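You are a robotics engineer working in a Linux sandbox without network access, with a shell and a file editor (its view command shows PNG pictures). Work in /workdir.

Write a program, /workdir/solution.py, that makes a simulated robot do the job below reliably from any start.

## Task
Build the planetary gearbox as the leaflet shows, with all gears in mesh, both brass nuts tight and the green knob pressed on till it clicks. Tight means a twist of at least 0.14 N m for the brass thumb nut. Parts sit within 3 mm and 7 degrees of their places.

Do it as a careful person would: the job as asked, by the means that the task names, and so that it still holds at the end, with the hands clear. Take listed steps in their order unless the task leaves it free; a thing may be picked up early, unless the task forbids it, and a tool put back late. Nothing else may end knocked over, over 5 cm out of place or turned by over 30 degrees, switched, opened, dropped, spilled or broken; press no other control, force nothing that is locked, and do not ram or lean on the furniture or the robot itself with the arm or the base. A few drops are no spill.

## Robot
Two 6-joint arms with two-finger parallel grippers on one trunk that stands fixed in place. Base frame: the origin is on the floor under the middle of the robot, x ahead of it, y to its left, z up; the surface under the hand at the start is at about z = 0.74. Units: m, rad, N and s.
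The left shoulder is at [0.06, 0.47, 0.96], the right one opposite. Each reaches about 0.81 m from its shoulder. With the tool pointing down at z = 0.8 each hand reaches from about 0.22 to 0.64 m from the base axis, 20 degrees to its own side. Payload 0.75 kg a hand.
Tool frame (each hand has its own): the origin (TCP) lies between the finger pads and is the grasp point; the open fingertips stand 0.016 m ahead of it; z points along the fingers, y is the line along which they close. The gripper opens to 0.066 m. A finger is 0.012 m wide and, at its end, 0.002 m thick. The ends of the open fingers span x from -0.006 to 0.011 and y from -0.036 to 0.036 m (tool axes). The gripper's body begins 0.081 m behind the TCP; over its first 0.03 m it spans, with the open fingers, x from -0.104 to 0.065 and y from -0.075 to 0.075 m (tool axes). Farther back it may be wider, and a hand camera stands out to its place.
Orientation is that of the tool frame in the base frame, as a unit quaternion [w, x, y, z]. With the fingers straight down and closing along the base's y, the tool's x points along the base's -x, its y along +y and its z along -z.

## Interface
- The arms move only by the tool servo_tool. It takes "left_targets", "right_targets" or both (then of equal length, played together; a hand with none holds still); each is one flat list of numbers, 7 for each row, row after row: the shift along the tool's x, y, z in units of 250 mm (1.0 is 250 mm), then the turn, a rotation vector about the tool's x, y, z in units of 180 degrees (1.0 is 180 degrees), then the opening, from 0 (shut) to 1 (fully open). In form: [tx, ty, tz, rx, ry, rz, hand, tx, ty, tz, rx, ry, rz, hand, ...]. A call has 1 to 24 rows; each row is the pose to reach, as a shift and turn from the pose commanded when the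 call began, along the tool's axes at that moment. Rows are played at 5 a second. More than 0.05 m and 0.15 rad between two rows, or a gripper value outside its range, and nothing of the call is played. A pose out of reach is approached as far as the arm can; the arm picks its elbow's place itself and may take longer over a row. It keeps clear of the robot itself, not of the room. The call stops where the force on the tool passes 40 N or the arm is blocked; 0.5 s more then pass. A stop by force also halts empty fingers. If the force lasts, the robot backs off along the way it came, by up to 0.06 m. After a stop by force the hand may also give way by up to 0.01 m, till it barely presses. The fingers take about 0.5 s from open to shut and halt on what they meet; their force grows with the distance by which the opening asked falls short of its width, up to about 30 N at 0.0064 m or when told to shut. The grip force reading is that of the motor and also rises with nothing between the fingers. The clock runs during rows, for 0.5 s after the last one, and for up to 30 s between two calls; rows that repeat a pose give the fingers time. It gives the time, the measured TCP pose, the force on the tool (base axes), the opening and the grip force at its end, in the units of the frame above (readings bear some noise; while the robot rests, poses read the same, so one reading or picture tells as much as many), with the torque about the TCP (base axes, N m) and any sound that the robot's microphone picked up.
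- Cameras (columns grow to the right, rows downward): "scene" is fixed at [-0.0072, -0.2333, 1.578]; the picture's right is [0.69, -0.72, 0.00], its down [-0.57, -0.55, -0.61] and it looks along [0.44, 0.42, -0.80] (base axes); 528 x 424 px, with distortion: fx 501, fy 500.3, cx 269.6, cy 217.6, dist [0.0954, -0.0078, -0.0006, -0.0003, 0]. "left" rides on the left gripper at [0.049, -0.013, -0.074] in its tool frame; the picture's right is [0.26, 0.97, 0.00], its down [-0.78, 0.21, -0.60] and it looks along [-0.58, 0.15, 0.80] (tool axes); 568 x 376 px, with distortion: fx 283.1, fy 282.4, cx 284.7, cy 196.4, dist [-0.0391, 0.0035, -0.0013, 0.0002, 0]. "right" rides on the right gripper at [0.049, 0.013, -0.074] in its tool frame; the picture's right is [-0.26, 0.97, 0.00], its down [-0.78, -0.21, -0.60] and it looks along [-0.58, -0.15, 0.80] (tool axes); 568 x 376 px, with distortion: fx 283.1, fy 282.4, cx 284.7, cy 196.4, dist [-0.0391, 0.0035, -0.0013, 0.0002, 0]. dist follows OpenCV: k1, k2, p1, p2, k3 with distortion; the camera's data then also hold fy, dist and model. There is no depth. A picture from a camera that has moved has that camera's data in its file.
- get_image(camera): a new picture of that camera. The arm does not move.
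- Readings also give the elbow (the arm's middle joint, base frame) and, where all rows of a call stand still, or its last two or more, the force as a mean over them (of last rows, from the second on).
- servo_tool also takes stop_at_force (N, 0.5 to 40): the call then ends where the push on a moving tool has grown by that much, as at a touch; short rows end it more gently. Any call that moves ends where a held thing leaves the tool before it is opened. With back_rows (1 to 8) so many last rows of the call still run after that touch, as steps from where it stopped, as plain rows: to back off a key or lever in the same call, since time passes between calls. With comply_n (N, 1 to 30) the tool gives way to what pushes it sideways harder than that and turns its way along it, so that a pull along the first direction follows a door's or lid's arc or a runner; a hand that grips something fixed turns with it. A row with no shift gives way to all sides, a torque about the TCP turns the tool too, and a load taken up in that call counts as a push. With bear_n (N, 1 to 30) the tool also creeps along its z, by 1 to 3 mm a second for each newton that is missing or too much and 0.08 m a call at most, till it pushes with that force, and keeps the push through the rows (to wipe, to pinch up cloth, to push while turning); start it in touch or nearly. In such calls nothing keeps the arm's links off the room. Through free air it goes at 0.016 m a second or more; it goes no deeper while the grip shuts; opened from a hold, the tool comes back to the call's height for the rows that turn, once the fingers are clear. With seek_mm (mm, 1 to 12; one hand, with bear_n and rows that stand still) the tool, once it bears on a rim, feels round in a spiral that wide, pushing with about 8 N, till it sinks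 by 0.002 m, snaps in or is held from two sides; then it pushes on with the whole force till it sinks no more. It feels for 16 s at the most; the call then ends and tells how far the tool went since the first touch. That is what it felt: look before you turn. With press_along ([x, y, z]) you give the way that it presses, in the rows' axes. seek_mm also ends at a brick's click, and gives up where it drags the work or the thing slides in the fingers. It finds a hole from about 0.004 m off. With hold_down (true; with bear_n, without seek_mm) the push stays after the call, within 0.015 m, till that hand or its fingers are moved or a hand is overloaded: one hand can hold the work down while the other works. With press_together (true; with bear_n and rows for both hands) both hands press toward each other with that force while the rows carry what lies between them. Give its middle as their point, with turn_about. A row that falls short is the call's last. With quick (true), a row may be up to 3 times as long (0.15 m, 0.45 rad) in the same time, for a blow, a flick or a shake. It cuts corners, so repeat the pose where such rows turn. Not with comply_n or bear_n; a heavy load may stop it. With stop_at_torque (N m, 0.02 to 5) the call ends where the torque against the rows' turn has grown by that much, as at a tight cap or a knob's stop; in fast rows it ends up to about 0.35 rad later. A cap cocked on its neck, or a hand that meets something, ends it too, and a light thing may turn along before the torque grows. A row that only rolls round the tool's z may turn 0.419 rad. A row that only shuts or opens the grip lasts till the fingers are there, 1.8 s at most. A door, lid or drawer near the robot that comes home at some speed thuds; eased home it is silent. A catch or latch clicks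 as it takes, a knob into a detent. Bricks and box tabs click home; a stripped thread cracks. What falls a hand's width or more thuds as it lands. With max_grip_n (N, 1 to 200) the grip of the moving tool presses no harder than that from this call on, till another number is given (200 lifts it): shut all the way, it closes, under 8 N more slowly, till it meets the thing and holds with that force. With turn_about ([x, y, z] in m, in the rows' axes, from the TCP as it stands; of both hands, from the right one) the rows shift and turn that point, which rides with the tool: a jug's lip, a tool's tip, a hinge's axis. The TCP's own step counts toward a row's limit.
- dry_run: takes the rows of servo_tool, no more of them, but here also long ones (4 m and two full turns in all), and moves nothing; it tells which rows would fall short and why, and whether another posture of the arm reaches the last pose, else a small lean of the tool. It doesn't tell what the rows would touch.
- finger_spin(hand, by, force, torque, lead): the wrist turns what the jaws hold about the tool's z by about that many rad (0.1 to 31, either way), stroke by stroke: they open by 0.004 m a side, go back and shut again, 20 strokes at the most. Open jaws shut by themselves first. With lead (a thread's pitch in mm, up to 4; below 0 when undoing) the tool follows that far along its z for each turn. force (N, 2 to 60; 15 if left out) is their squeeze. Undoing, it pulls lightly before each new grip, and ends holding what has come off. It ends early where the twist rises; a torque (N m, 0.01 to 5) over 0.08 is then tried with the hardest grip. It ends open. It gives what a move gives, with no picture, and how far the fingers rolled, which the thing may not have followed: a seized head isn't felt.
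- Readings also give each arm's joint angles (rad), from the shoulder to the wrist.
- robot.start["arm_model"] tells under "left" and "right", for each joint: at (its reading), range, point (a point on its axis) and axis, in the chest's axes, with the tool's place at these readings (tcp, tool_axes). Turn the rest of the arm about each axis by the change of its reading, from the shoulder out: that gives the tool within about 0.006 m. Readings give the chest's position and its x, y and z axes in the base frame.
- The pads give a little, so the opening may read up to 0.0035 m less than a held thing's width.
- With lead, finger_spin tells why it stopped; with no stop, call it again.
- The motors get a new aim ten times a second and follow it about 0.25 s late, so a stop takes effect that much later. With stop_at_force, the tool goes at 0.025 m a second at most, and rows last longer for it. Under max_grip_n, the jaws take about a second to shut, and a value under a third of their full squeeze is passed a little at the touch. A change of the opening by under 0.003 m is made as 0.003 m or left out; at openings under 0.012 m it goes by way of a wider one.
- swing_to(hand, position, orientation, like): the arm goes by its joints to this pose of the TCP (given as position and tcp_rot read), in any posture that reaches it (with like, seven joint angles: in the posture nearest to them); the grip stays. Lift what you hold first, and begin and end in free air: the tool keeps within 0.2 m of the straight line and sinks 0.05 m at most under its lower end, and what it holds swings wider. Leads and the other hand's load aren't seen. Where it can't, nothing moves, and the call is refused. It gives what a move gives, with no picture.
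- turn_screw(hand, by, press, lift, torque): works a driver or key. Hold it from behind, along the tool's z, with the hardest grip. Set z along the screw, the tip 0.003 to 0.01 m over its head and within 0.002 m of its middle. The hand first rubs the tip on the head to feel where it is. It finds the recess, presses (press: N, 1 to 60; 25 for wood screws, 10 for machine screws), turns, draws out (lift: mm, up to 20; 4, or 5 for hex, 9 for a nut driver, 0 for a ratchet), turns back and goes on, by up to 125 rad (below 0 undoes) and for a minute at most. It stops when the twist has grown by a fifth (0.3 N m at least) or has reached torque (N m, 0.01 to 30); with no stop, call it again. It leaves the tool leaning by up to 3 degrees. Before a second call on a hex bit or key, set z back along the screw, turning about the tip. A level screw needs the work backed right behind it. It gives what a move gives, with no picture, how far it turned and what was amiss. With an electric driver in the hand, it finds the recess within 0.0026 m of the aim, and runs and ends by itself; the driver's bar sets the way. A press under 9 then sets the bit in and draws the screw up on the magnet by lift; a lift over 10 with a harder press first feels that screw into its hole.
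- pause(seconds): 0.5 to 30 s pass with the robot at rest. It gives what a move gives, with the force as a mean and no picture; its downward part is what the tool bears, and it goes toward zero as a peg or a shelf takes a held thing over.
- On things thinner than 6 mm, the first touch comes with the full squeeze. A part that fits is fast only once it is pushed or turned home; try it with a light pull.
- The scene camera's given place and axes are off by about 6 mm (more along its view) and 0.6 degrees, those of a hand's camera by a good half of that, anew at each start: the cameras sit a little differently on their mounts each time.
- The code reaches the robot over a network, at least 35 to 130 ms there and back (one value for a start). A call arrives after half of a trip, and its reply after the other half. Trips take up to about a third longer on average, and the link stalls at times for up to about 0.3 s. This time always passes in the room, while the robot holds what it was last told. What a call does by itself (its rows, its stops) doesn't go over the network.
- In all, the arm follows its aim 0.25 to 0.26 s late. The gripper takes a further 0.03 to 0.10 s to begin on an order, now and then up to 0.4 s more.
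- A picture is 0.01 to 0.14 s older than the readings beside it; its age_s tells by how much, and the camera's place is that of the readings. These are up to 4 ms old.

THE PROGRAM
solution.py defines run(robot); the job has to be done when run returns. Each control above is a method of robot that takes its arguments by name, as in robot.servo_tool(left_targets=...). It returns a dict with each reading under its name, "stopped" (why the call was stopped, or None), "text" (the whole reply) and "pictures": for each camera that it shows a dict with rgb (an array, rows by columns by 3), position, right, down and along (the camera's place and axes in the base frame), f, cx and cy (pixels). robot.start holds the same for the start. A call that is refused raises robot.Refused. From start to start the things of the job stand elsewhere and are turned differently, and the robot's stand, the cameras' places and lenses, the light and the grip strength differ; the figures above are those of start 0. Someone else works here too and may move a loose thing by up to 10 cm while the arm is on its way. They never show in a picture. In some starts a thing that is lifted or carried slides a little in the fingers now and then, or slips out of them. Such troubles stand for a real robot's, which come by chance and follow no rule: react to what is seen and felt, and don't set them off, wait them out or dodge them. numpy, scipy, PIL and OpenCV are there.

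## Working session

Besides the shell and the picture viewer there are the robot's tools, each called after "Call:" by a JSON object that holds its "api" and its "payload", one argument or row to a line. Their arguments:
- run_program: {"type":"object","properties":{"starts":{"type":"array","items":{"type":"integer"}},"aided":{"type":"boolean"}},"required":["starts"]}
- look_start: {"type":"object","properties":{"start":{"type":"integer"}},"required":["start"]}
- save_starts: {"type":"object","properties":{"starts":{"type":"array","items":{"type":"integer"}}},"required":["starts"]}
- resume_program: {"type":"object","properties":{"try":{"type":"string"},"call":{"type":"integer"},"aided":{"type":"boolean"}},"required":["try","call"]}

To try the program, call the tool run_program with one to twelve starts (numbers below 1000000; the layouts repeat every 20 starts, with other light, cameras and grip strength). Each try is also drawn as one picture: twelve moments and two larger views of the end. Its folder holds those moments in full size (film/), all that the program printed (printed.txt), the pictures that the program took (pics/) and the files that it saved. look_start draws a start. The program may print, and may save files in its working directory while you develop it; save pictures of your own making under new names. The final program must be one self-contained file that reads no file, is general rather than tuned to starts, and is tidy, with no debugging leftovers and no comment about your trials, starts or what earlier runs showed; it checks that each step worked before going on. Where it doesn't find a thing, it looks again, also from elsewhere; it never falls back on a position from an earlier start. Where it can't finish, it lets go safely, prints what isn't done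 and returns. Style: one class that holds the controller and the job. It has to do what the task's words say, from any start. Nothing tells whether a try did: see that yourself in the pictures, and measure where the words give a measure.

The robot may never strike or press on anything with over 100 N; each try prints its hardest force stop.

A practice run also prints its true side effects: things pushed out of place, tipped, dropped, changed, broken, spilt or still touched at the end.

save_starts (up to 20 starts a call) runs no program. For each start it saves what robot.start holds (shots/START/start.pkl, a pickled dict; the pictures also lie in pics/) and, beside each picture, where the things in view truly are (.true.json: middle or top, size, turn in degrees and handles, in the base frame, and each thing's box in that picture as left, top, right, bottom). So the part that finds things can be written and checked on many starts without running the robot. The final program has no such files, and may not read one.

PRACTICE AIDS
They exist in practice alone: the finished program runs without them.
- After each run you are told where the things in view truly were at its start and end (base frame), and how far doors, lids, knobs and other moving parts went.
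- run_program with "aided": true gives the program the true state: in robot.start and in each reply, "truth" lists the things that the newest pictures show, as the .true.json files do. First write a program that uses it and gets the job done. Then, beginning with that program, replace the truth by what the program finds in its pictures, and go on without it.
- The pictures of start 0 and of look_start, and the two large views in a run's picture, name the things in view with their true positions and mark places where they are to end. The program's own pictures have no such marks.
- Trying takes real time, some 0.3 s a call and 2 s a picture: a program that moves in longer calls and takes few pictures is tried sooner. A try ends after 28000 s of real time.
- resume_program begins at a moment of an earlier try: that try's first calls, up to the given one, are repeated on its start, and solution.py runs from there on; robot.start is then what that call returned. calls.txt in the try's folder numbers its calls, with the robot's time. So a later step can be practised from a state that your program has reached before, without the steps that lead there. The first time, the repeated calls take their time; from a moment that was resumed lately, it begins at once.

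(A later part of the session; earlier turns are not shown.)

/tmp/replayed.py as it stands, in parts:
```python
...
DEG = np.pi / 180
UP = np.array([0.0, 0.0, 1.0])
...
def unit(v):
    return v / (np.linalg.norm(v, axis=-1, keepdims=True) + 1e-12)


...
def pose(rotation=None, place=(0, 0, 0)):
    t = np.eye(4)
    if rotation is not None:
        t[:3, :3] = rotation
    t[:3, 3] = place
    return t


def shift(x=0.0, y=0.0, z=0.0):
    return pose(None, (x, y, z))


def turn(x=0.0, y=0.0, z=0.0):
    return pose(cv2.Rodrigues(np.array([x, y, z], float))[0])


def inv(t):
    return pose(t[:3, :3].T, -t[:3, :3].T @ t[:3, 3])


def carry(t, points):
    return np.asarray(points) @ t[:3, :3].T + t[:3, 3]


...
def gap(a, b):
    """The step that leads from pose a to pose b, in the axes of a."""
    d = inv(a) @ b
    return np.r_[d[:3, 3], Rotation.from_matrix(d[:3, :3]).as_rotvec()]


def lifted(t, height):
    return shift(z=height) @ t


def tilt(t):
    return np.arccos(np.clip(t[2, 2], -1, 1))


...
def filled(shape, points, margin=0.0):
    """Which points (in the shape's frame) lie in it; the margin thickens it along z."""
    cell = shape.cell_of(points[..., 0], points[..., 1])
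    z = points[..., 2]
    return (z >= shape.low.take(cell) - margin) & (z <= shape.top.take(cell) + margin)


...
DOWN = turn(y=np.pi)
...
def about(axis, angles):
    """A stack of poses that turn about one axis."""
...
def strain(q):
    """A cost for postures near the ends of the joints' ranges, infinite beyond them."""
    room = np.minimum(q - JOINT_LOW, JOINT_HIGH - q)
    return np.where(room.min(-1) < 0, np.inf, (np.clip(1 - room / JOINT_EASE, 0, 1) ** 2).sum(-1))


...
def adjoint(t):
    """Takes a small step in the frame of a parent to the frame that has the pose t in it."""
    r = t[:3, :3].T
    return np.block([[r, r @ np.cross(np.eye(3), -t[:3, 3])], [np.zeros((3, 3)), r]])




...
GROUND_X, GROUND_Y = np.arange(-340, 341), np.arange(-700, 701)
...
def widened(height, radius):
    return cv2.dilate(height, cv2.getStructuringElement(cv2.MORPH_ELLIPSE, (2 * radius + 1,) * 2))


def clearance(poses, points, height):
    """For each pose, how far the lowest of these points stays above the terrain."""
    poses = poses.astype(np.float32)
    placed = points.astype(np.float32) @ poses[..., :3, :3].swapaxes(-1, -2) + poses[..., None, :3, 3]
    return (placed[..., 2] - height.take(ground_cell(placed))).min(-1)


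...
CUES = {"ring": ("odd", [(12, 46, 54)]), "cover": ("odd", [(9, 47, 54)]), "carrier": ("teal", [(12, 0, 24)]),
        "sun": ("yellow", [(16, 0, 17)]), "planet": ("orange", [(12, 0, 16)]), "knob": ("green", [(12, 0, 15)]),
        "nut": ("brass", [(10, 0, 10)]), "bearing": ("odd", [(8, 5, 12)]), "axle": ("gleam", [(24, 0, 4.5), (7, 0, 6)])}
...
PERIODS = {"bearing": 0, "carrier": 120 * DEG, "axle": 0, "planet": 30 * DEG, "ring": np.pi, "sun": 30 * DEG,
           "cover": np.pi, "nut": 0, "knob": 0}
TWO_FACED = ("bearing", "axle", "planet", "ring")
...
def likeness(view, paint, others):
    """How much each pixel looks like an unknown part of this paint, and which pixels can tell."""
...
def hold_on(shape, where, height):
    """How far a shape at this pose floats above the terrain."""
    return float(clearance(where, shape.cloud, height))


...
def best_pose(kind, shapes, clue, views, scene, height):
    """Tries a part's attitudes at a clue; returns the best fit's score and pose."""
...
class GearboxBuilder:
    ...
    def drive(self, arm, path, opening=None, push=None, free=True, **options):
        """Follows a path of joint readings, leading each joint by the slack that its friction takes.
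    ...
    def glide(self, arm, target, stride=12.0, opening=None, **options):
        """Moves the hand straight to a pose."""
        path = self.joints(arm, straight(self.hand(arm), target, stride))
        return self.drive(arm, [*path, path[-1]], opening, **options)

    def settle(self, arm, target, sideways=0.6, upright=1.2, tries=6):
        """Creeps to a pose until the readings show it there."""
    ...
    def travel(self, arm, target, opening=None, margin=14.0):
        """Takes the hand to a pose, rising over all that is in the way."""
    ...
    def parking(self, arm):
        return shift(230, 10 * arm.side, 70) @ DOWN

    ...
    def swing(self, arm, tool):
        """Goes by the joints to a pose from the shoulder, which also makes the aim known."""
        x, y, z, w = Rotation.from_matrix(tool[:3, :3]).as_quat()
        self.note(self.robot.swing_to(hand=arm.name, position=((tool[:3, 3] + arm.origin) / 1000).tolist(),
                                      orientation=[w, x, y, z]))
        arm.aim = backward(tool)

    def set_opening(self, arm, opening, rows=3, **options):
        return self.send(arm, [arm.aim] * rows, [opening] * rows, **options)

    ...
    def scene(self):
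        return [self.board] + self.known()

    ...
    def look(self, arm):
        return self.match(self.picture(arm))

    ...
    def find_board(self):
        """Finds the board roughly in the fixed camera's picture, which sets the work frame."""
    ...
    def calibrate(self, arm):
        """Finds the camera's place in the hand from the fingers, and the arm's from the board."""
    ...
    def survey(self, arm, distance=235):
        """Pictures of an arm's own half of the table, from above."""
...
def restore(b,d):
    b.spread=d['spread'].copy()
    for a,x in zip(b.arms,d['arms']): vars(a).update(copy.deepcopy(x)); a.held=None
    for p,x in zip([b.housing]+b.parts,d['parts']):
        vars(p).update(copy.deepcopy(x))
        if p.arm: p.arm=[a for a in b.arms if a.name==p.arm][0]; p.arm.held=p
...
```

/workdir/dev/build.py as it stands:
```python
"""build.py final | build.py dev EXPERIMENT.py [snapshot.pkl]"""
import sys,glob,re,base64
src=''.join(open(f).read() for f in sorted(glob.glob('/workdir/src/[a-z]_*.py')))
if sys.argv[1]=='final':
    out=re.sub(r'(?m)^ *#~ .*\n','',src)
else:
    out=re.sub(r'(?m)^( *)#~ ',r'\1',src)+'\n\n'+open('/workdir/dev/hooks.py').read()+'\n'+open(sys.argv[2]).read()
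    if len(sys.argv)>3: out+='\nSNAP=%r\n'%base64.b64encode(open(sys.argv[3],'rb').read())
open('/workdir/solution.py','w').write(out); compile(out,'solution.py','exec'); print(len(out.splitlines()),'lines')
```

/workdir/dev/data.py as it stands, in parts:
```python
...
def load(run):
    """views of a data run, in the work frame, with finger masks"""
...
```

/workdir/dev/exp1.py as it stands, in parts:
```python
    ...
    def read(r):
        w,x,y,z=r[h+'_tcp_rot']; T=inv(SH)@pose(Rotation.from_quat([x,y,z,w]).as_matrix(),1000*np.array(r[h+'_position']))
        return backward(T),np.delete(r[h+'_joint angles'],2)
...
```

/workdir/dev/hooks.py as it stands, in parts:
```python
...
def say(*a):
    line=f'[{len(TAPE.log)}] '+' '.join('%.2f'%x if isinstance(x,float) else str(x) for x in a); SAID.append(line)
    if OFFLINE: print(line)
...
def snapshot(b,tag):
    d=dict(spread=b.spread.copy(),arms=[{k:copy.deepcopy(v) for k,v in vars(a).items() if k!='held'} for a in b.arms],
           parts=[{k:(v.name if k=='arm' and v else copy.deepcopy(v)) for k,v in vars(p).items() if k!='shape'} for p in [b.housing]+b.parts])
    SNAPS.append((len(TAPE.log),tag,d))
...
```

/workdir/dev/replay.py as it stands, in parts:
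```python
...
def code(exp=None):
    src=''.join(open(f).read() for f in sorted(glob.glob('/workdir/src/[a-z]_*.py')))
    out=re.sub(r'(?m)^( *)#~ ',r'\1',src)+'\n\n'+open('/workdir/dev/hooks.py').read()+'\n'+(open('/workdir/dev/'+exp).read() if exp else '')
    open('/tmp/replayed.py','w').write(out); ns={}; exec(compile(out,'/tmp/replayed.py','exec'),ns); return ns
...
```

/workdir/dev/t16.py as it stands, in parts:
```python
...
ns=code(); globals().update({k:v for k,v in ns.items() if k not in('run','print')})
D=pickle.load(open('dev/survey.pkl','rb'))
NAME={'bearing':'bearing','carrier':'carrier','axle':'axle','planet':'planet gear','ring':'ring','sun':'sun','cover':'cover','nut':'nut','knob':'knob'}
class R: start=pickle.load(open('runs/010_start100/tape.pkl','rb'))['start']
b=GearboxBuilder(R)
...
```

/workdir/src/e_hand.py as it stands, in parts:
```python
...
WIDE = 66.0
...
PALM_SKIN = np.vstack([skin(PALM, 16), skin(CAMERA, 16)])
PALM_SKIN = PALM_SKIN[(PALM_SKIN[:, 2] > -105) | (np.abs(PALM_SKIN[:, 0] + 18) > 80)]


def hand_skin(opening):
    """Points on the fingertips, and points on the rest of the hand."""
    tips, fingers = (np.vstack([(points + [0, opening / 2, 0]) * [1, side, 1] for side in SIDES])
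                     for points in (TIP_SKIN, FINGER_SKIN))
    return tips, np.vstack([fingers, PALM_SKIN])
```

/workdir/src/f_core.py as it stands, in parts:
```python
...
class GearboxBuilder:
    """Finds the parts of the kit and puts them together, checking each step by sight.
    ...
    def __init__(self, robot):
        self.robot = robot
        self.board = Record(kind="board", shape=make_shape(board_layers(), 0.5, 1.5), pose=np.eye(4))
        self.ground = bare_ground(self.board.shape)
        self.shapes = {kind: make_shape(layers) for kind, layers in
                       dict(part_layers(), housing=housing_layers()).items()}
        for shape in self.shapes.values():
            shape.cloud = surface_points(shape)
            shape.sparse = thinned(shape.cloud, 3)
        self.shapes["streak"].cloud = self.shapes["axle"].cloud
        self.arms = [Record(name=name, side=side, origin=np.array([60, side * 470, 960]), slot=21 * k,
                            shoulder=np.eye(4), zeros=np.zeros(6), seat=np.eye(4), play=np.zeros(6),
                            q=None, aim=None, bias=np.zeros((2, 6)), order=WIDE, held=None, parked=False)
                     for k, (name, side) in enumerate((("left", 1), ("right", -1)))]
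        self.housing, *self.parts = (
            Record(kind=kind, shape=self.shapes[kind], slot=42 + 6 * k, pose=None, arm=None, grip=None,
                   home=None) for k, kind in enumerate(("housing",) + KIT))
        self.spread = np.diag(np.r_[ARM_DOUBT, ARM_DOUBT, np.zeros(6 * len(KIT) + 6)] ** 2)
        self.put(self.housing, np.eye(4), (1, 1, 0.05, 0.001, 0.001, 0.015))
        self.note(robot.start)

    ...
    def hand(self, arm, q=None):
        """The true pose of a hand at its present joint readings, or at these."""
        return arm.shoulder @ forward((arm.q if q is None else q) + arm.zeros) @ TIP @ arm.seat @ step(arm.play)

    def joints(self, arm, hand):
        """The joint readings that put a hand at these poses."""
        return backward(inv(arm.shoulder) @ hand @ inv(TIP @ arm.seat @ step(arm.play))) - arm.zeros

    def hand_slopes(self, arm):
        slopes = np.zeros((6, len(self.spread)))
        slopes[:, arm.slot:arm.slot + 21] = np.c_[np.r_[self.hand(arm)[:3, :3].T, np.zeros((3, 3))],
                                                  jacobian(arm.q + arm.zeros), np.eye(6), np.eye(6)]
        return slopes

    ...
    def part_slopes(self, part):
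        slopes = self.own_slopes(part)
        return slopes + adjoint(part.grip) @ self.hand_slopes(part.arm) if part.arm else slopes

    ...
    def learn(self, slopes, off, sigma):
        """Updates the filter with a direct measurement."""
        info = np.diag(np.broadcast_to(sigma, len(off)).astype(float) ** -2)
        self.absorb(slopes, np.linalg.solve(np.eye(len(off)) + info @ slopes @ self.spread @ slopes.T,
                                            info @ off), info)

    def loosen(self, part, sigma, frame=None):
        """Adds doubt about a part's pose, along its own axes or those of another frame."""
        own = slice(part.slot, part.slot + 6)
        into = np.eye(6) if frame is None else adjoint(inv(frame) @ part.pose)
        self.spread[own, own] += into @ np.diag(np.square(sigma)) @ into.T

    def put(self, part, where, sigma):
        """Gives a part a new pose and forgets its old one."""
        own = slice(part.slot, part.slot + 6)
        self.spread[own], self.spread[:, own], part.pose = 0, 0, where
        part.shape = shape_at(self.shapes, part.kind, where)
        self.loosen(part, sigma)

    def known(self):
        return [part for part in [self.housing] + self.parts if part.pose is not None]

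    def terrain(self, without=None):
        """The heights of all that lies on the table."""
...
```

View /workdir/start0/pics/000_scene.png

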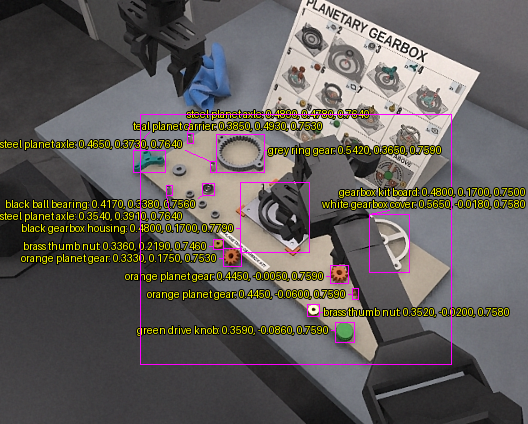

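View /workdir/runs/010_start105/film.png

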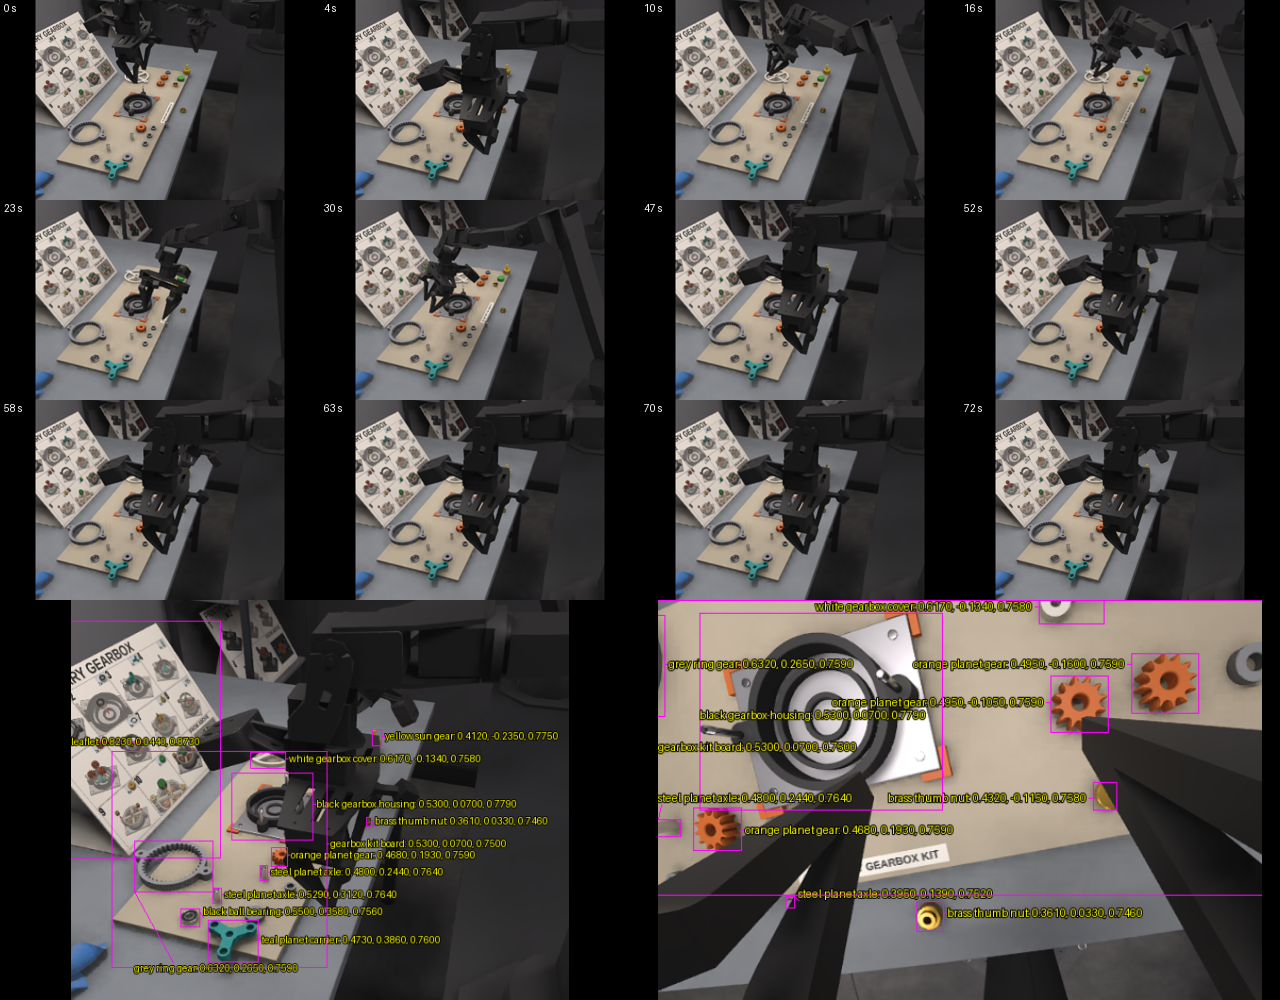

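```bash
cd /workdir; head -60 summ.txt; cat summ.py
```

```text
== 0 [0.364, 0.3291, 1.0814] [0.3532, -0.0168, 0.9629] [-0.0001, -0.0001, 0.96] [-0.0072 -0.2333  1.578 ] {'scene': ((424, 528, 3), 501.0), 'right': ((376, 568, 3), 283.1), 'left': ((376, 568, 3), 283.1)}
  black ball bearing       [0.417, 0.338, 0.756] loc -0.168 -0.063 yaw -141.0 tilt 0 [0.752, 0.76] [0.026, 0.026, 0.008]
  black gearbox housing    [0.48, 0.17, 0.779] loc 0.000 0.000 yaw -90.0 tilt 0 [0.752, 0.806] [0.15, 0.112, 0.054]
  brass thumb nut          [0.336, 0.219, 0.746] loc -0.049 -0.144 yaw 175.0 tilt 0 [0.74, 0.753] [0.02, 0.02, 0.013]
  brass thumb nut          [0.352, -0.02, 0.758] loc 0.190 -0.128 yaw -16.0 tilt 0 [0.752, 0.765] [0.02, 0.02, 0.013]
  gearbox kit board        [0.48, 0.17, 0.75] loc 0.000 0.000 yaw -90.0 tilt 0 [0.74, 0.761] [0.64, 0.26, 0.021]
  green drive knob         [0.359, -0.086, 0.759] loc 0.256 -0.121 yaw -1.0 tilt 0 [0.752, 0.766] [0.032, 0.032, 0.014]
  grey ring gear           [0.542, 0.365, 0.759] loc -0.195 0.062 yaw -90.0 tilt 0 [0.752, 0.766] [0.143, 0.108, 0.014]
  orange planet gear       [0.333, 0.175, 0.753] loc -0.005 -0.147 yaw 175.0 tilt 22 [0.739, 0.766] [0.035, 0.035, 0.014]
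  orange planet gear       [0.445, -0.005, 0.759] loc 0.175 -0.035 yaw -90.0 tilt 0 [0.752, 0.766] [0.035, 0.035, 0.014]
  orange planet gear       [0.445, -0.06, 0.759] loc 0.230 -0.035 yaw -90.0 tilt 0 [0.752, 0.766] [0.035, 0.035, 0.014]
  steel planet axle        [0.465, 0.373, 0.764] loc -0.203 -0.015 yaw -114.0 tilt 0 [0.752, 0.776] [0.01, 0.01, 0.024]
  steel planet axle        [0.354, 0.391, 0.764] loc -0.221 -0.126 yaw 77.0 tilt 0 [0.752, 0.776] [0.01, 0.01, 0.024]
  steel planet axle        [0.489, 0.478, 0.764] loc -0.308 0.009 yaw -87.0 tilt 0 [0.752, 0.776] [0.01, 0.01, 0.024]
  teal planet carrier      [0.385, 0.493, 0.753] loc -0.323 -0.095 yaw -149.0 tilt 16 [0.732, 0.773] [0.07, 0.063, 0.017]
  white gearbox cover      [0.565, -0.018, 0.758] loc 0.188 0.085 yaw -117.0 tilt 0 [0.752, 0.765] [0.143, 0.108, 0.013]
  yellow sun gear          [0.441, -0.171, 0.762] loc 0.341 -0.039 yaw -170.0 tilt 30 [0.731, 0.792] [0.035, 0.035, 0.046]
== 1 [0.2813, 0.07, 1.0463] [0.3123, -0.1667, 1.0636] [0.0, -0.0, 0.9599] [0.1998 0.6618 1.8632] {'scene': ((424, 528, 3), 567.8), 'right': ((376, 568, 3), 283.1), 'left': ((376, 568, 3), 283.1)}
  black ball bearing       [0.539, 0.304, 0.744] loc -0.334 -0.041 yaw -107.0 tilt 0 [0.74, 0.748] [0.026, 0.026, 0.008]
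  black gearbox housing    [0.58, -0.03, 0.779] loc 0.000 0.000 yaw -90.0 tilt 0 [0.752, 0.806] [0.15, 0.112, 0.054]
  brass thumb nut          [0.411, -0.056, 0.746] loc 0.026 -0.169 yaw 10.0 tilt 180 [0.74, 0.753] [0.02, 0.02, 0.013]
  brass thumb nut          [0.436, -0.247, 0.749] loc 0.217 -0.144 yaw -2.0 tilt 51 [0.737, 0.761] [0.02, 0.02, 0.013]
  gearbox kit board        [0.58, -0.03, 0.75] loc 0.000 0.000 yaw -90.0 tilt 0 [0.74, 0.761] [0.64, 0.26, 0.021]
  green drive knob         [0.434, -0.338, 0.753] loc 0.308 -0.146 yaw 147.0 tilt 24 [0.738, 0.768] [0.032, 0.032, 0.014]
  grey ring gear           [0.634, 0.188, 0.759] loc -0.218 0.054 yaw 83.0 tilt 0 [0.752, 0.766] [0.143, 0.108, 0.014]
  orange planet gear       [0.459, -0.164, 0.759] loc 0.134 -0.121 yaw -11.0 tilt 0 [0.752, 0.766] [0.035, 0.035, 0.014]
  orange planet gear       [0.531, -0.195, 0.759] loc 0.165 -0.049 yaw -70.0 tilt 0 [0.752, 0.766] [0.035, 0.035, 0.014]
  orange planet gear       [0.542, -0.273, 0.759] loc 0.243 -0.038 yaw 85.0 tilt 0 [0.752, 0.766] [0.035, 0.035, 0.014]
  steel planet axle        [0.53, 0.09, 0.764] loc -0.120 -0.050 yaw -21.0 tilt 0 [0.752, 0.776] [0.01, 0.01, 0.024]
  steel planet axle        [0.426, -0.009, 0.745] loc -0.021 -0.154 yaw -88.0 tilt 90 [0.739, 0.751] [0.01, 0.01, 0.024]
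  steel planet axle        [0.432, 0.041, 0.745] loc -0.071 -0.148 yaw 91.0 tilt 90 [0.739, 0.751] [0.01, 0.01, 0.024]
  teal planet carrier      [0.453, 0.267, 0.76] loc -0.297 -0.127 yaw 88.0 tilt 0 [0.752, 0.769] [0.07, 0.063, 0.017]
  white gearbox cover      [0.642, -0.225, 0.758] loc 0.195 0.062 yaw -90.0 tilt 0 [0.752, 0.765] [0.143, 0.108, 0.013]
  yellow sun gear          [0.507, -0.383, 0.763] loc 0.353 -0.073 yaw -83.0 tilt 0 [0.74, 0.786] [0.035, 0.035, 0.046]
== 2 [0.3962, 0.2357, 0.9993] [0.3405, -0.0961, 1.0125] [0.0001, 0.0, 0.9599] [-0.033  -0.3625  1.5985] {'scene': ((424, 528, 3), 512.1), 'right': ((376, 568, 3), 283.1), 'left': ((376, 568, 3), 283.1)}
  black ball bearing       [0.39, 0.182, 0.756] loc -0.112 -0.040 yaw 21.0 tilt 0 [0.752, 0.76] 
  black gearbox housing    [0.43, 0.07, 0.779] loc 0.000 0.000 yaw -90.0 tilt 0 [0.752, 0.806] 
  brass thumb nut          [0.461, -0.043, 0.758] loc 0.113 0.031 yaw -172.0 tilt 0 [0.752, 0.765] 
  brass thumb nut          [0.281, -0.153, 0.746] loc 0.223 -0.149 yaw -102.0 tilt 0 [0.74, 0.753] 
  gearbox kit board        [0.43, 0.07, 0.75] loc 0.000 0.000 yaw -90.0 tilt 0 [0.74, 0.761] [0.64, 0.26, 0.021]
  green drive knob         [0.348, -0.211, 0.759] loc 0.281 -0.082 yaw 179.0 tilt 0 [0.752, 0.766] 
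  grey ring gear           [0.484, 0.319, 0.759] loc -0.249 0.054 yaw -25.0 tilt 0 [0.752, 0.766] 
  orange planet gear       [0.294, 0.056, 0.756] loc 0.014 -0.136 yaw 142.0 tilt 43 [0.735, 0.778] 
  orange planet gear       [0.395, -0.105, 0.759] loc 0.175 -0.035 yaw -90.0 tilt 0 [0.752, 0.766] 
  orange planet gear       [0.395, -0.16, 0.759] loc 0.230 -0.035 yaw -90.0 tilt 0 [0.752, 0.766] 
  steel planet axle        [0.278, 0.216, 0.745] loc -0.146 -0.152 yaw -79.0 tilt 90 [0.738, 0.752] 
  steel planet axle        [0.395, 0.217, 0.764] loc -0.147 -0.035 yaw 73.0 tilt 0 [0.752, 0.776] 
  steel planet axle        [0.441, 0.218, 0.764] loc -0.148 0.011 yaw -116.0 tilt 0 [0.752, 0.776] 
  teal planet carrier      [0.286, 0.288, 0.75] loc -0.218 -0.144 yaw 98.0 tilt 15 [0.732, 0.767] 
  white gearbox cover      [0.513, -0.151, 0.758] loc 0.221 0.083 yaw -16.0 tilt 0 [0.752, 0.765] 
  yellow sun gear          [0.382, -0.32, 0.753] loc 0.390 -0.048 yaw 171.0 tilt 117 [0.724, 0.783] 
== 3 [0.321, 0.1503, 1.0361] [0.3395, -0.1011, 0.9904] [0.0001, 0.0, 0.9599] [ 0.3085 -0.6975  1.3958] {'scene': ((424, 528, 3), 506.3), 'right': ((376, 568, 3), 283.1), 'left': ((376, 568, 3), 283.1)}
  black ball bearing       [0.295, 0.188, 0.752] loc -0.118 -0.135 yaw -175.0 tilt 51 [0.739, 0.765] 
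  black gearbox housing    [0.43, 0.07, 0.779] loc 0.000 0.000 yaw -90.0 tilt 0 [0.752, 0.806] 
  brass thumb nut          [0.374, -0.042, 0.758] loc 0.112 -0.056 yaw 99.0 tilt 0 [0.752, 0.765] 
  brass thumb nut          [0.342, -0.149, 0.758] loc 0.219 -0.088 yaw -13.0 tilt 0 [0.752, 0.765] 
  gearbox kit board        [0.43, 0.07, 0.75] loc 0.000 0.000 yaw -90.0 tilt 0 [0.74, 0.761] [0.64, 0.26, 0.021]
  green drive knob         [0.282, -0.203, 0.747] loc 0.273 -0.148 yaw 146.0 tilt 0 [0.74, 0.754] 
  grey ring gear           [0.511, 0.342, 0.759] loc -0.272 0.081 yaw 85.0 tilt 0 [0.752, 0.766] 
  orange planet gear       [0.285, 0.026, 0.753] loc 0.044 -0.145 yaw -158.0 tilt 24 [0.738, 0.769] 
import json,pickle,numpy as np
for s in range(20):
    d=pickle.load(open(f'shots/{s}/start.pkl','rb'))
    T={}
    seen=set()
    out=[]
    for c in ['scene','left','right']:
        try: t=json.load(open(f'shots/{s}/pics/000_{c}.true.json'))['things']
        except: continue
        for x in t:
            k=(x['name'],tuple(x['centre']))
            if k in seen: continue
            seen.add(k); out.append(x)
    print('==',s,d['left_position'],d['right_position'],d['chest position'],d['pictures']['scene']['position'],{c:(p['rgb'].shape,p['f']) for c,p in d['pictures'].items()})
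    b=[x for x in out if 'board' in x['name']][0]
    a=np.radians(b['yaw']);R=np.array([[np.cos(a),-np.sin(a)],[np.sin(a),np.cos(a)]])
    for x in sorted(out,key=lambda x:x['name']):
        l=R.T@(np.array(x['centre'][:2])-b['centre'][:2])
        print('  %-24s'%x['name'],x['centre'],'loc %.3f %.3f'%tuple(l),'yaw',x['yaw'],'tilt',x['tilt'],x['foot_top_z'],x['size'] if s<2 or 'board' in x['name'] else '')
```

```bash
cd /workdir; cat > src/e_take.py <<'EOF'


# ---------------------------------------------------------------- grips

# Where each kind can be gripped: the hand's turns about the part's axis (degrees), the point
# between the fingers, the width there, and a cost.
SITES = {
    "bearing": [([0], (0, 0, 4.5), 26, 0), ([0], (0, 0, 6), 26, 0.4)],
    "carrier": [([0], (17, 0, 11.5), 16, 0), ([0], (17, 0, 14), 16, 0.4)],
    "axle": [([0], (0, 0, 17), 10, 0), ([0], (0, 0, 14), 10, 0.3)],
    "planet": [([0], (0, 0, 7), 34.4, 0), ([0], (0, 0, 10), 34.4, 0.4)],
    "ring": [(range(25, 160, 10), (0, 48.7, 6), 10.8, 0), (range(25, 160, 10), (0, 48.7, 9), 10.8, 0.4)],
    "sun": [([0, 10, 20], (0, 0, 28), 12, 0), ([0, 10, 20], (0, 0, 31), 12, 0.3), ([0], (0, 0, 15), 34.4, 1)],
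    "cover": [(range(0, 180, 15), (0, 0, 11), 26.2, 0), (range(25, 160, 10), (0, 50.5, 5.5), 7, 1)],
    "nut": [([0], (0, 0, 8.5), 20.5, 0), ([0], (0, 0, 7), 20.5, 0.3), ([0], (0, 0, 10), 20.5, 0.3)],
    "knob": [([0], (0, 0, 7), 31.2, 0), ([0], (0, 0, 9.5), 31.2, 0.3)],
}
# The tilts, besides upright, in which a kind can be laid down for a new grip.
LYING = {"axle": [90], "nut": [90], "knob": [90], "sun": [117], "carrier": []}
STEEPEST = np.cos(56 * DEG)


def make_grips(kind, shape):
    """The ways to hold a part: hand poses in the part's frame, with their widths and costs."""
    hands, widths, costs = [], [], []
    leans = np.arange(-180, 180, 5) * DEG
    for angles, point, width, cost in SITES[kind]:
        rolls = about(2, [0, np.pi] if any(point[:2]) else [0])
        poses = (about(2, np.array(angles) * DEG)[:, None, None] @ shift(*point) @ rolls[:, None] @ DOWN
                 @ about(1, leans) @ shift(z=1.5)).reshape(-1, 4, 4)
        points = np.vstack(hand_skin(width + 2.5))
        inside_part = filled(shape, points @ poses[:, :3, :3].swapaxes(1, 2) + poses[:, None, :3, 3])
        poses = poses[~inside_part.any(1)]
        hands.append(poses)
        widths += [width] * len(poses)
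        costs += [cost] * len(poses)
    return Record(hands=np.vstack(hands), widths=np.array(widths), costs=np.array(costs, float))


def likenesses(kind, shape, where=np.eye(4)):
    """The moves, in its own frame, after which a part at this pose looks the same."""
    level = 0 if PERIODS[kind] else np.arctan2(where[2, 1], where[2, 0])
    spins = about(2, level + np.arange(0, 2 * np.pi - 0.01, PERIODS[kind] or 10 * DEG))
    if kind in TWO_FACED:
        return np.r_[spins, spins @ shift(z=shape.hi[2]) @ turn(y=np.pi)]
    return spins


def resting_turns(kind, shape):
    """The poses in which a part stays put on a level top at the origin."""
    turns = list(about(2, np.arange(0, PERIODS[kind] or 1, 1 if not PERIODS[kind] else 15 * DEG)))
    turns += [turn(z=a * DEG) @ turn(y=t * DEG) @ shift(z=-shape.middle[2])
              for t in LYING.get(kind, []) for a in range(0, 360, 30)]
    return np.array([lifted(t, -carry(t, shape.cloud)[:, 2].min()) for t in turns])


def backing(hand):
    """The way up that keeps a thing between the open fingers."""
    return unit(UP - hand[:3, 1] * hand[2, 1])


def backed(hand, distance):
    return shift(*distance * backing(hand)) @ hand
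EOF
cat > src/i_plan.py <<'EOF'

    # ------------------------------------------------------------ planning

    def obstacles(self, part):
        height = self.terrain(without=part)
        return [widened(height, radius) for radius in (1, 4, 9)]

    def hand_costs(self, arm, hands, opening, maps):
        """What speaks against these hand poses: strained joints, tight room, a low camera."""
        costs = np.full(len(hands), np.inf)
        k = np.flatnonzero(hands[:, 2, 2] < -STEEPEST)
        costs[k] = (strain(self.joints(arm, hands[k])) + 0.5 * strain(self.joints(arm, lifted(hands[k], 25)))
                    + 1.2 * (1 + hands[k, 2, 2]) + 3 * hands[k, 2, 1] ** 2
                    + 0.8 * (1 + hands[k, 2, :3] @ arm.mount[:3, 2]))
        tips, rest = hand_skin(opening)
        for points, height, least, enough in ((tips, maps[0], 0, 2.5), (rest, maps[1], 3, 14),
                                              (tips, maps[1], -np.inf, 0), (rest, maps[2], -np.inf, 3)):
            k = np.flatnonzero(np.isfinite(costs))
            room = clearance(hands[k], points, height)
            lack = np.clip((enough - room) / (enough - least if least > -np.inf else 4), 0, 1)
            costs[k] += np.where(room < least, np.inf, lack ** 2)
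        return costs

    def grip_costs(self, arm, poses, same, grips, play, maps):
        """For each pose of a part and each grip, the least cost and the number of its likeness."""
        costs = np.full((len(poses), len(same), len(grips.hands)), np.inf)
        frames = poses[:, None] @ same
        rise = frames[:, :, 2, :3] @ grips.hands[:, :3, 1:3].transpose(2, 1, 0)[:, None]
        level = np.abs(rise[0]) < np.abs(rise[0]).min(1, keepdims=True) + (0.6 if len(poses) == 1 else 0.05)
        for width in np.unique(grips.widths):
            i, j, k = np.nonzero((rise[1] < -STEEPEST) & level & (grips.widths == width))
            costs[i, j, k] = self.hand_costs(arm, frames[i, j] @ grips.hands[k], min(WIDE, width + play), maps)
        return costs.min(1) + grips.costs, costs.argmin(1)

    def free_places(self, part):
        """Poses in which a part could be set down on clear spots of the board."""
        shape = self.shapes[part.kind]
        taken = np.abs(self.terrain(without=part)) > 0.5
        room = cv2.distanceTransform((~taken).astype(np.uint8), cv2.DIST_L2, 5)
        room[:, GROUND_X > 90] = 0
        need = np.hypot(*shape.cloud[:, :2].T).max() + (14 if part.kind in ("axle", "sun") else 7)
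        spots = []
        while room.max() > need and len(spots) < 24:
            row, column = np.unravel_index(room.argmax(), room.shape)
            spots.append(shift(GROUND_X[column], GROUND_Y[row]))
            cv2.circle(room, (int(column), int(row)), 42, 0, -1)
        return (np.reshape(spots, (-1, 1, 4, 4)) @ resting_turns(part.kind, shape)).reshape(-1, 4, 4)

    def plan(self, part, goals):
        """The first leg of the cheapest way to take a part to one of the goals, maybe by new grips.

        It tells the arm, the hand's pose in the part, the width, and where to take the part.
        """
        shape, maps, grips = self.shapes[part.kind], self.obstacles(part), self.grips[part.kind]
        same, here = likenesses(part.kind, shape), likenesses(part.kind, shape, part.pose)
        if part.arm:
            mine = Record(hands=inv(part.grip)[None], widths=np.array([part.width]), costs=np.zeros(1))
            starts = [(part.arm, mine, np.zeros(1), np.eye(4)[None])]
        else:
            picks = [self.grip_costs(arm, part.pose[None], here, grips, PICK_PLAY, maps) for arm in self.arms]
            starts = [(arm, grips, costs[0], here[which[0]]) for arm, (costs, which) in zip(self.arms, picks)]

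        def best_leg(poses, onward, final):
            legs = []
            for arm, held, costs, frames in starts:
                usable = np.flatnonzero(np.isfinite(costs))
                if len(usable) and len(poses):
                    some = Record(**{name: value[usable] for name, value in vars(held).items()})
                    ends, which = self.grip_costs(arm, poses, same, some, PLACE_PLAY, maps)
                    total = costs[usable] + ends + onward[:, None]
                    i, k = np.unravel_index(total.argmin(), total.shape)
                    legs.append(Record(cost=total[i, k], arm=arm, hand=frames[usable[k]] @ some.hands[k], final=final,
                                       width=some.widths[k], goal=i, place=poses[i], likeness=same[which[i, k]]))
            return min(legs, key=lambda leg: leg.cost, default=Record(cost=np.inf))

        goals = lifted(goals, DROPS[part.kind])
        leg = best_leg(goals, np.zeros(len(goals)), True)
        if leg.cost > REGRIP + 2:
            places = self.free_places(part)
            ends = np.array([self.grip_costs(arm, goals, same, grips, PLACE_PLAY, maps)[0].min(0) for arm in self.arms])
            stops = np.array([self.grip_costs(arm, places, same, grips, PICK_PLAY, maps)[0] for arm in self.arms])
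            for _ in range(3 * bool(len(places))):
                onward = (stops + ends[:, None]).min((0, 2)) + REGRIP
                ends = np.minimum(ends, (stops + onward[:, None]).min(1))
            if len(places):
                leg = min(leg, best_leg(lifted(places, 1), onward, False), key=lambda leg: leg.cost)
        return leg if np.isfinite(leg.cost) else None
EOF
cat >> src/e_take.py <<'EOF'


PICK_PLAY, PLACE_PLAY, REGRIP = 9.0, 3.0, 2.5
# How far above its place each kind may be let go.
DROPS = {"bearing": 2.5, "carrier": 1.5, "axle": 1.5, "planet": 2, "ring": 2, "sun": 1, "cover": 2, "nut": 6, "knob": 4}
EOF
python - <<'EOF'
import re
p='/workdir/src/f_core.py'; s=open(p).read()
s=s.replace('''        self.arms = [Record(''','''        self.grips = {kind: make_grips(kind, self.shapes[kind]) for kind in SITES}
        self.arms = [Record(''')
s=s.replace('''    def known(self):''','''    def attach(self, arm, part, width):
        """Lets a part ride with the hand that has just shut on it."""
        part.grip, part.width = inv(self.hand(arm)) @ part.pose, width
        self.rebase(part, -adjoint(part.grip) @ self.hand_slopes(arm))
        part.arm, arm.held = arm, part

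    def detach(self, arm):
        part = arm.held
        self.rebase(part, adjoint(part.grip) @ self.hand_slopes(arm))
        part.arm = arm.held = None

    def rebase(self, part, slopes):
        change = np.eye(len(self.spread))
        change[part.slot:part.slot + 6] += slopes
        self.spread = change @ self.spread @ change.T

    def pin(self, part, where, sigma, parent=None):
        """Takes a part to be at a pose, within sigma along its axes; a parent carries that pose."""
        slopes = self.part_slopes(part)
        if parent:
            slopes = slopes - adjoint(inv(parent.pose) @ part.pose) @ self.part_slopes(parent)
        self.learn(slopes, gap(part.pose, where), sigma)

    def known(self):''')
open(p,'w').write(s)
p='/workdir/src/e_hand.py'; s=open(p).read()
s=s.replace('''PALM_SKIN = PALM_SKIN[(PALM_SKIN[:, 2] > -105) | (np.abs(PALM_SKIN[:, 0] + 18) > 80)]
''','''PALM_SKIN = np.r_[PALM_SKIN[(PALM_SKIN[:, 2] > -105) | (np.abs(PALM_SKIN[:, 0] + 18) > 80)],
                  [(x, y, z) for x in (-60, 60) for y in (-50, 50) for z in (-170, -215, -260)]]
''')
open(p,'w').write(s)
EOF
cat > dev/t19.py <<'EOF'
from replay import *
import time
ns=code(); globals().update({k:v for k,v in ns.items() if k not in('run','print')})
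D=pickle.load(open('dev/survey.pkl','rb'))
NAME={'bearing':'bearing','carrier':'carrier','axle':'axle','planet':'planet gear','ring':'ring','sun':'sun','cover':'cover','nut':'nut','knob':'knob'}
class R: start=pickle.load(open('runs/010_start100/tape.pkl','rb'))['start']
t0=time.time(); b=GearboxBuilder(R); print('init',time.time()-t0,{k:len(g.hands) for k,g in b.grips.items()},[len(x) for x in hand_skin(20)])
def lean(h): return np.arctan2(h[2,0],-h[2,2])/DEG
try: POSES=pickle.load(open('dev/poses.pkl','rb'))
except Exception: POSES={}
for run in sys.argv[1:]:
    d=D['010_start'+run]; restore(b,d['snap'])
    if run not in POSES:
        V=[Record(**v) for v in d['views']]
        for v in V: v.image=v.image.astype(np.float32)
        for kind in CUES:
            for p,t in zip([p for p in b.parts if p.kind==kind],[t for t in d['truth'] if NAME[kind] in t['name']]):
                sc,w=best_pose(kind,b.shapes,(1,*t['at'][:2],int(kind=='axle' and 45<t['tilt']<135)),V,b.scene(),b.terrain()); b.put(p,w,np.ones(6))
        POSES[run]=[p.pose for p in b.parts]; pickle.dump(POSES,open('dev/poses.pkl','wb'))
    for p,w in zip(b.parts,POSES[run]):
        if w is not None: b.put(p,w,np.ones(6))
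    print('==',run); n={}; t0=time.time()
    for p in b.parts:
        if p.pose is None: continue
        k=n[p.kind]=n.get(p.kind,-1)+1; C=b.parts[1].pose
        G={'bearing':lambda:[shift(z=6)],'carrier':lambda:[shift(z=7)@turn(z=a*DEG) for a in range(0,120,10)],'axle':lambda:[C@turn(z=k*120*DEG)@shift(30,0,9)],'planet':lambda:[C@turn(z=k*120*DEG)@shift(30,0,17)],
           'ring':lambda:[shift(z=24)],'sun':lambda:[shift(z=17)],'cover':lambda:[shift(z=38)],'nut':lambda:[shift(0,62*(2*k-1),47)],'knob':lambda:[shift(z=52)]}[p.kind]()
        line=f'{p.kind[:4]}{tilt(p.pose)/DEG:.0f}:'
        for _ in range(4):
            L=b.plan(p,np.array(G))
            if L is None: line+=' NONE'; b.put(p,G[0],np.ones(6)); break
            same=likenesses(p.kind,b.shapes[p.kind]); 
            line+=f" {L.arm.name[0]}{lean(p.pose@L.hand):.0f}"+('' if L.final else f">({L.place[0,3]:.0f},{L.place[1,3]:.0f},t{tilt(L.place)/DEG:.0f})")+f" c{L.cost:.1f}"
            b.put(p,G[L.goal] if L.final else lifted(L.place,-1),np.ones(6))
            if L.final: break
        print(line,end=' | ')
    print(round(time.time()-t0),'s')
EOF
python dev/t19.py 105 101 100
```

```text
init 0.4298429489135742 {'bearing': 144, 'carrier': 195, 'axle': 144, 'planet': 144, 'ring': 1940, 'sun': 287, 'cover': 843, 'nut': 216, 'knob': 144} [568, 458]
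== 105
bear5: l-15 c4.1 | carr1: l15 c0.2 | axle4: l11 c0.2 | axle2: l13 c0.2 | axle3: l17 c0.2 | plan1: l14 c0.2 | plan1: r40 c1.3 | plan0: r40 c1.0 | ring30: l-10 c0.4 | sun0: r40 c1.2 | cove0: r-40 c3.8 | nut179: l-44>(9,264,t90) c5.9 l-35 c1.3 | nut4: l36 c1.3 | knob4: r36 c0.9 | 3 s
== 101
bear1: NONE | carr0: l35 c2.1 | axle1: l-44 c4.1 | axle90: r-40 c1.7 | axle88: r-38 c1.8 | plan0: r40 c1.3 | plan1: r30 c0.4 | plan0: r-30 c1.3 | ring13: l36 c2.4 | sun1: r34 c0.5 | cove0: r-30 c1.4 | nut178: r-43>(-77,-240,t90) c6.0 r-35 c1.3 | nut52: r-7 c1.2 | knob26: r9 c0.3 | 3 s
== 100
bear5: l5 c3.4 | carr16: l19 c0.3 | axle2: l13 c0.2 | axle2: l13 c0.2 | axle1: l16 c0.2 | plan21: l4 c0.3 | plan0: l15 c0.2 | plan1: l26 c0.3 | ring21: l4 c0.3 | sun29: r1>(-44,-160,t0) c3.0 l15 c0.2 | cove0: l30 c4.0 | nut2: l10 c0.2 | nut3: l17 c0.2 | knob4: l19 c0.2 | 5 s
```

```bash
cd /workdir; python - <<'EOF'
p='/workdir/src/e_take.py'; s=open(p).read()
s=s.replace('''([0], (0, 0, 6), 26, 0.4)],''','''([0], (0, 0, 6), 26, 0.3), ([0], (0, 0, 7.5), 26, 1.2)],''')
s=s.replace('"bearing": 2.5,','"bearing": 3.5,').replace('"cover": 2,','"cover": 3,')
s=s.replace('''(0, 0, 11), 26.2, 0), (range(25''','''(0, 0, 11), 26.2, 0), (range(0, 180, 15), (0, 0, 12.5), 26.2, 0.8),
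              (range(25''')
s+='''# The height above its place at which each kind first meets what guides it there.
ENTRIES = {"bearing": 5, "carrier": 7, "axle": 8, "planet": 16, "ring": 30, "sun": 14, "cover": 23, "nut": 7, "knob": 11}
'''
open(p,'w').write(s)
EOF
cat > src/j_hold.py <<'EOF'

    # ------------------------------------------------------------ taking and placing

    def rest(self, part):
        """If a part lies about level on the board or the table, takes it to lie just so."""
        shape, where = self.shapes[part.kind], part.pose
        lying = part.kind == "axle" and abs(where[2, 2]) < 0.4
        axis = unit(where[:3, 2] * [1, 1, 0]) if lying else np.sign(where[2, 2]) * UP
        middle = carry(where, shape.middle)
        level = shift(*middle) @ turn(*np.cross(where[:3, 2], axis)) @ shift(*-middle) @ where
        afloat = hold_on(shape, level, np.minimum(self.ground, 0))
        if where[:3, 2] @ axis > np.cos(9 * DEG) and abs(afloat) < 3:
            self.pin(part, lifted(level, -afloat), (0.2, 99, 99, 9, 0.01, 9) if lying else (99, 99, 0.1, 0.002, 0.002, 9))

    def sees(self, arm, part, least=0.3):
        score, count = self.look(arm).scores.get(id(part), (0, 0))
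        #~ say("  sees", part.kind, score, count, err(self, part))
        return score > least

    def shut(self, arm, **options):
        return self.set_opening(arm, 0, 2, **options)

    def pick(self, part, leg):
        """Takes a part with the planned grip; tells whether the hand holds it."""
        arm = leg.arm
        opening = min(WIDE, leg.width + PICK_PLAY + 2)
        self.travel(arm, backed(part.pose @ leg.hand, 32), opening)
        self.loosen(part, (0.5, 0.5, 0.02, 0, 0, 0.02))
        if not self.sees(arm, part):
            return False
        self.glide(arm, backed(part.pose @ leg.hand, 14))
        if not self.sees(arm, part):
            return False
        self.settle(arm, backed(part.pose @ leg.hand, 14), 1.5, 3)
        self.glide(arm, backed(part.pose @ leg.hand, 1), 4)
        self.settle(arm, part.pose @ leg.hand, 1.0, 0.9)
        self.sees(arm, part)
        self.settle(arm, part.pose @ leg.hand, 1.0, 0.9)
        #~ say("  at", gap(part.pose @ leg.hand, self.hand(arm)) * [1, 1, 1, 57, 57, 57])
        self.shut(arm)
        #~ say("  shut", arm.opening, leg.width, gap(part.pose @ leg.hand, self.hand(arm)) * [1, 1, 1, 57, 57, 57])
        self.attach(arm, part, leg.width)
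        self.loosen(part, (0.5, 1.5, 0.5, 0.05, 0.05, 0.05), self.hand(arm))
        self.glide(arm, backed(self.hand(arm), 25), 5)
        held = self.sees(arm, part)
        #~ say("  grip", arm.opening, gap(leg.hand, inv(part.grip)) * [1, 1, 1, 57, 57, 57])
        return held

    def release(self, arm):
        """Opens the fingers a little and draws them up and away."""
        part = arm.held
        self.drive(arm, [arm.q], free=False)
        self.set_opening(arm, min(WIDE, part.width + PLACE_PLAY + 1.5), 2)
        self.detach(arm)
        self.glide(arm, backed(self.hand(arm), 30), 5)

    def insert(self, arm, goal):
        """Lowers the held part into its place, pecking till it goes in."""
        part = arm.held
        entry = ENTRIES[part.kind]

        def above(height):
            return lifted(goal(), height) @ inv(part.grip)

        self.travel(arm, above(entry + 14))
        self.sees(arm, part)
        for _ in range(8):
            self.glide(arm, above(entry + 4), 4)
            self.loosen(part, (0.2, 0.2, 0.2, 0.01, 0.01, 0.01))
            self.sees(arm, part)
            self.settle(arm, above(entry + 3), 0.7, 2, 4)
            #~ say("  hover", gap(goal(), part.pose) * [1, 1, 1, 57, 57, 57])
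            self.glide(arm, above(entry - 6), 2.5, free=False)
            #~ say("  peck", gap(goal(), part.pose) * [1, 1, 1, 57, 57, 57])
            self.loosen(part, (0.5, 0.5, 0.5, 0.03, 0.03, 0.03))
            self.sees(arm, part)
            #~ say("  seen", gap(goal(), part.pose) * [1, 1, 1, 57, 57, 57])
            if part.pose[2, 3] - goal()[2, 3] < entry - 1.5:
                self.glide(arm, above(-2), 3, free=False)
                self.loosen(part, (0.5, 0.5, 0.5, 0.03, 0.03, 0.03))
                self.sees(arm, part)
                #~ say("  down", gap(goal(), part.pose) * [1, 1, 1, 57, 57, 57])
                return True
        return False
EOF
cat >> dev/hooks.py <<'EOF'
NAME={'bearing':'bearing','carrier':'carrier','axle':'axle','planet':'planet gear','ring':'ring','sun':'sun','cover':'cover','nut':'nut','knob':'knob','housing':'housing'}
def truths(kind,truth=None):
    T=truth or TAPE.truth or []; O=[t for t in list(T)+list(TAPE.start.get('truth') or []) if 'board' in t['name']]
    if not O: return []
    return [dict(t,at=1000*(np.array(t['centre'])-[*O[0]['centre'][:2],.752])) for t in T if NAME[kind] in t['name']]
def err(b,part):
    T=truths(part.kind)
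    if not T: return ''
    m=carry(part.pose,b.shapes[part.kind].middle); t=min(T,key=lambda t:np.linalg.norm(t['at']-m))
    return f"err {(m-t['at']).round(1)} true {t['at'].round(0)} tilt {tilt(part.pose)/DEG:.0f}/{t['tilt']:.0f}"
def cheat(b,V):
    T=[]
    for l in [TAPE.start]+[l[2] for l in TAPE.log]:
        for t in l.get('truth') or []:
            if not any(u['name']==t['name'] and np.linalg.norm(np.subtract(u['centre'],t['centre']))<.004 for u in T): T.append(t)
    for kind in CUES:
        for p,t in zip([p for p in b.parts if p.kind==kind],truths(kind,T)):
            sc,w=best_pose(kind,b.shapes,(1,*t['at'][:2],int(kind=='axle' and 45<t['tilt']<135)),V,b.scene(),b.terrain())
            if kind in('ring','cover') and t['tilt']<3: w=shift(*t['at'][:2],t['at'][2]-b.shapes[kind].middle[2])@turn(z=(t['yaw']+90)*DEG)
            b.put(p,w,(1.5,1.5,1.5,.08,.08,.08)); b.rest(p); say(kind,sc,w[:3,3],tilt(p.pose)/DEG)
def lean(h): return np.arctan2(h[2,0],-h[2,2])/DEG
EOF
cat > dev/e_one.py <<'EOF'
def experiment(b):
    if not SNAP:
        for arm in b.arms: b.swing(arm,b.parking(arm)); arm.parked=True
        b.find_board(); V=[]
        for arm in b.arms[::-1]: V+=[b.calibrate(arm)]+b.survey(arm)
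        cheat(b,V); snapshot(b,'found')
    C=b.parts[1]
    for i,p in enumerate(b.parts[:8]):
        if p.home is not None: continue
        parent,rel={'bearing':(b.housing,[shift(z=6)]),'carrier':(b.housing,[shift(z=7)@turn(z=a*DEG) for a in range(0,120,10)]),
          'axle':(C,[turn(z=i*120*DEG)@shift(30,0,9)]),'planet':(C,[turn(z=i*120*DEG)@shift(30,0,17)@turn(z=a*DEG) for a in (0,10,20)])}[p.kind]
        rel=np.array(rel); L=b.plan(p,parent.pose@rel); say('==',p.kind,L.arm.name,lean(p.pose@L.hand),L.cost,L.final,L.hand[:3,3])
        if not b.pick(p,L): return say('pick failed')
        L=b.plan(p,parent.pose@rel); say('  place',L.cost,L.final)
        if not L.final: return
        home=rel[L.goal]@L.likeness
        def goal():
            return parent.pose@home
        if p.kind in TWO_FACED and home[2,2]<0: return say('flipped')
        if not b.insert(L.arm,goal): return say('insert failed')
        b.release(L.arm); b.loosen(p,(1,1,2,.05,.05,.05)); b.sees(L.arm,p); say('  left',gap(goal(),p.pose)*[1,1,1,57,57,57]); p.home=True; snapshot(b,p.kind)
EOF
python dev/build.py dev dev/e_one.py
```

```text
1601 lines
```

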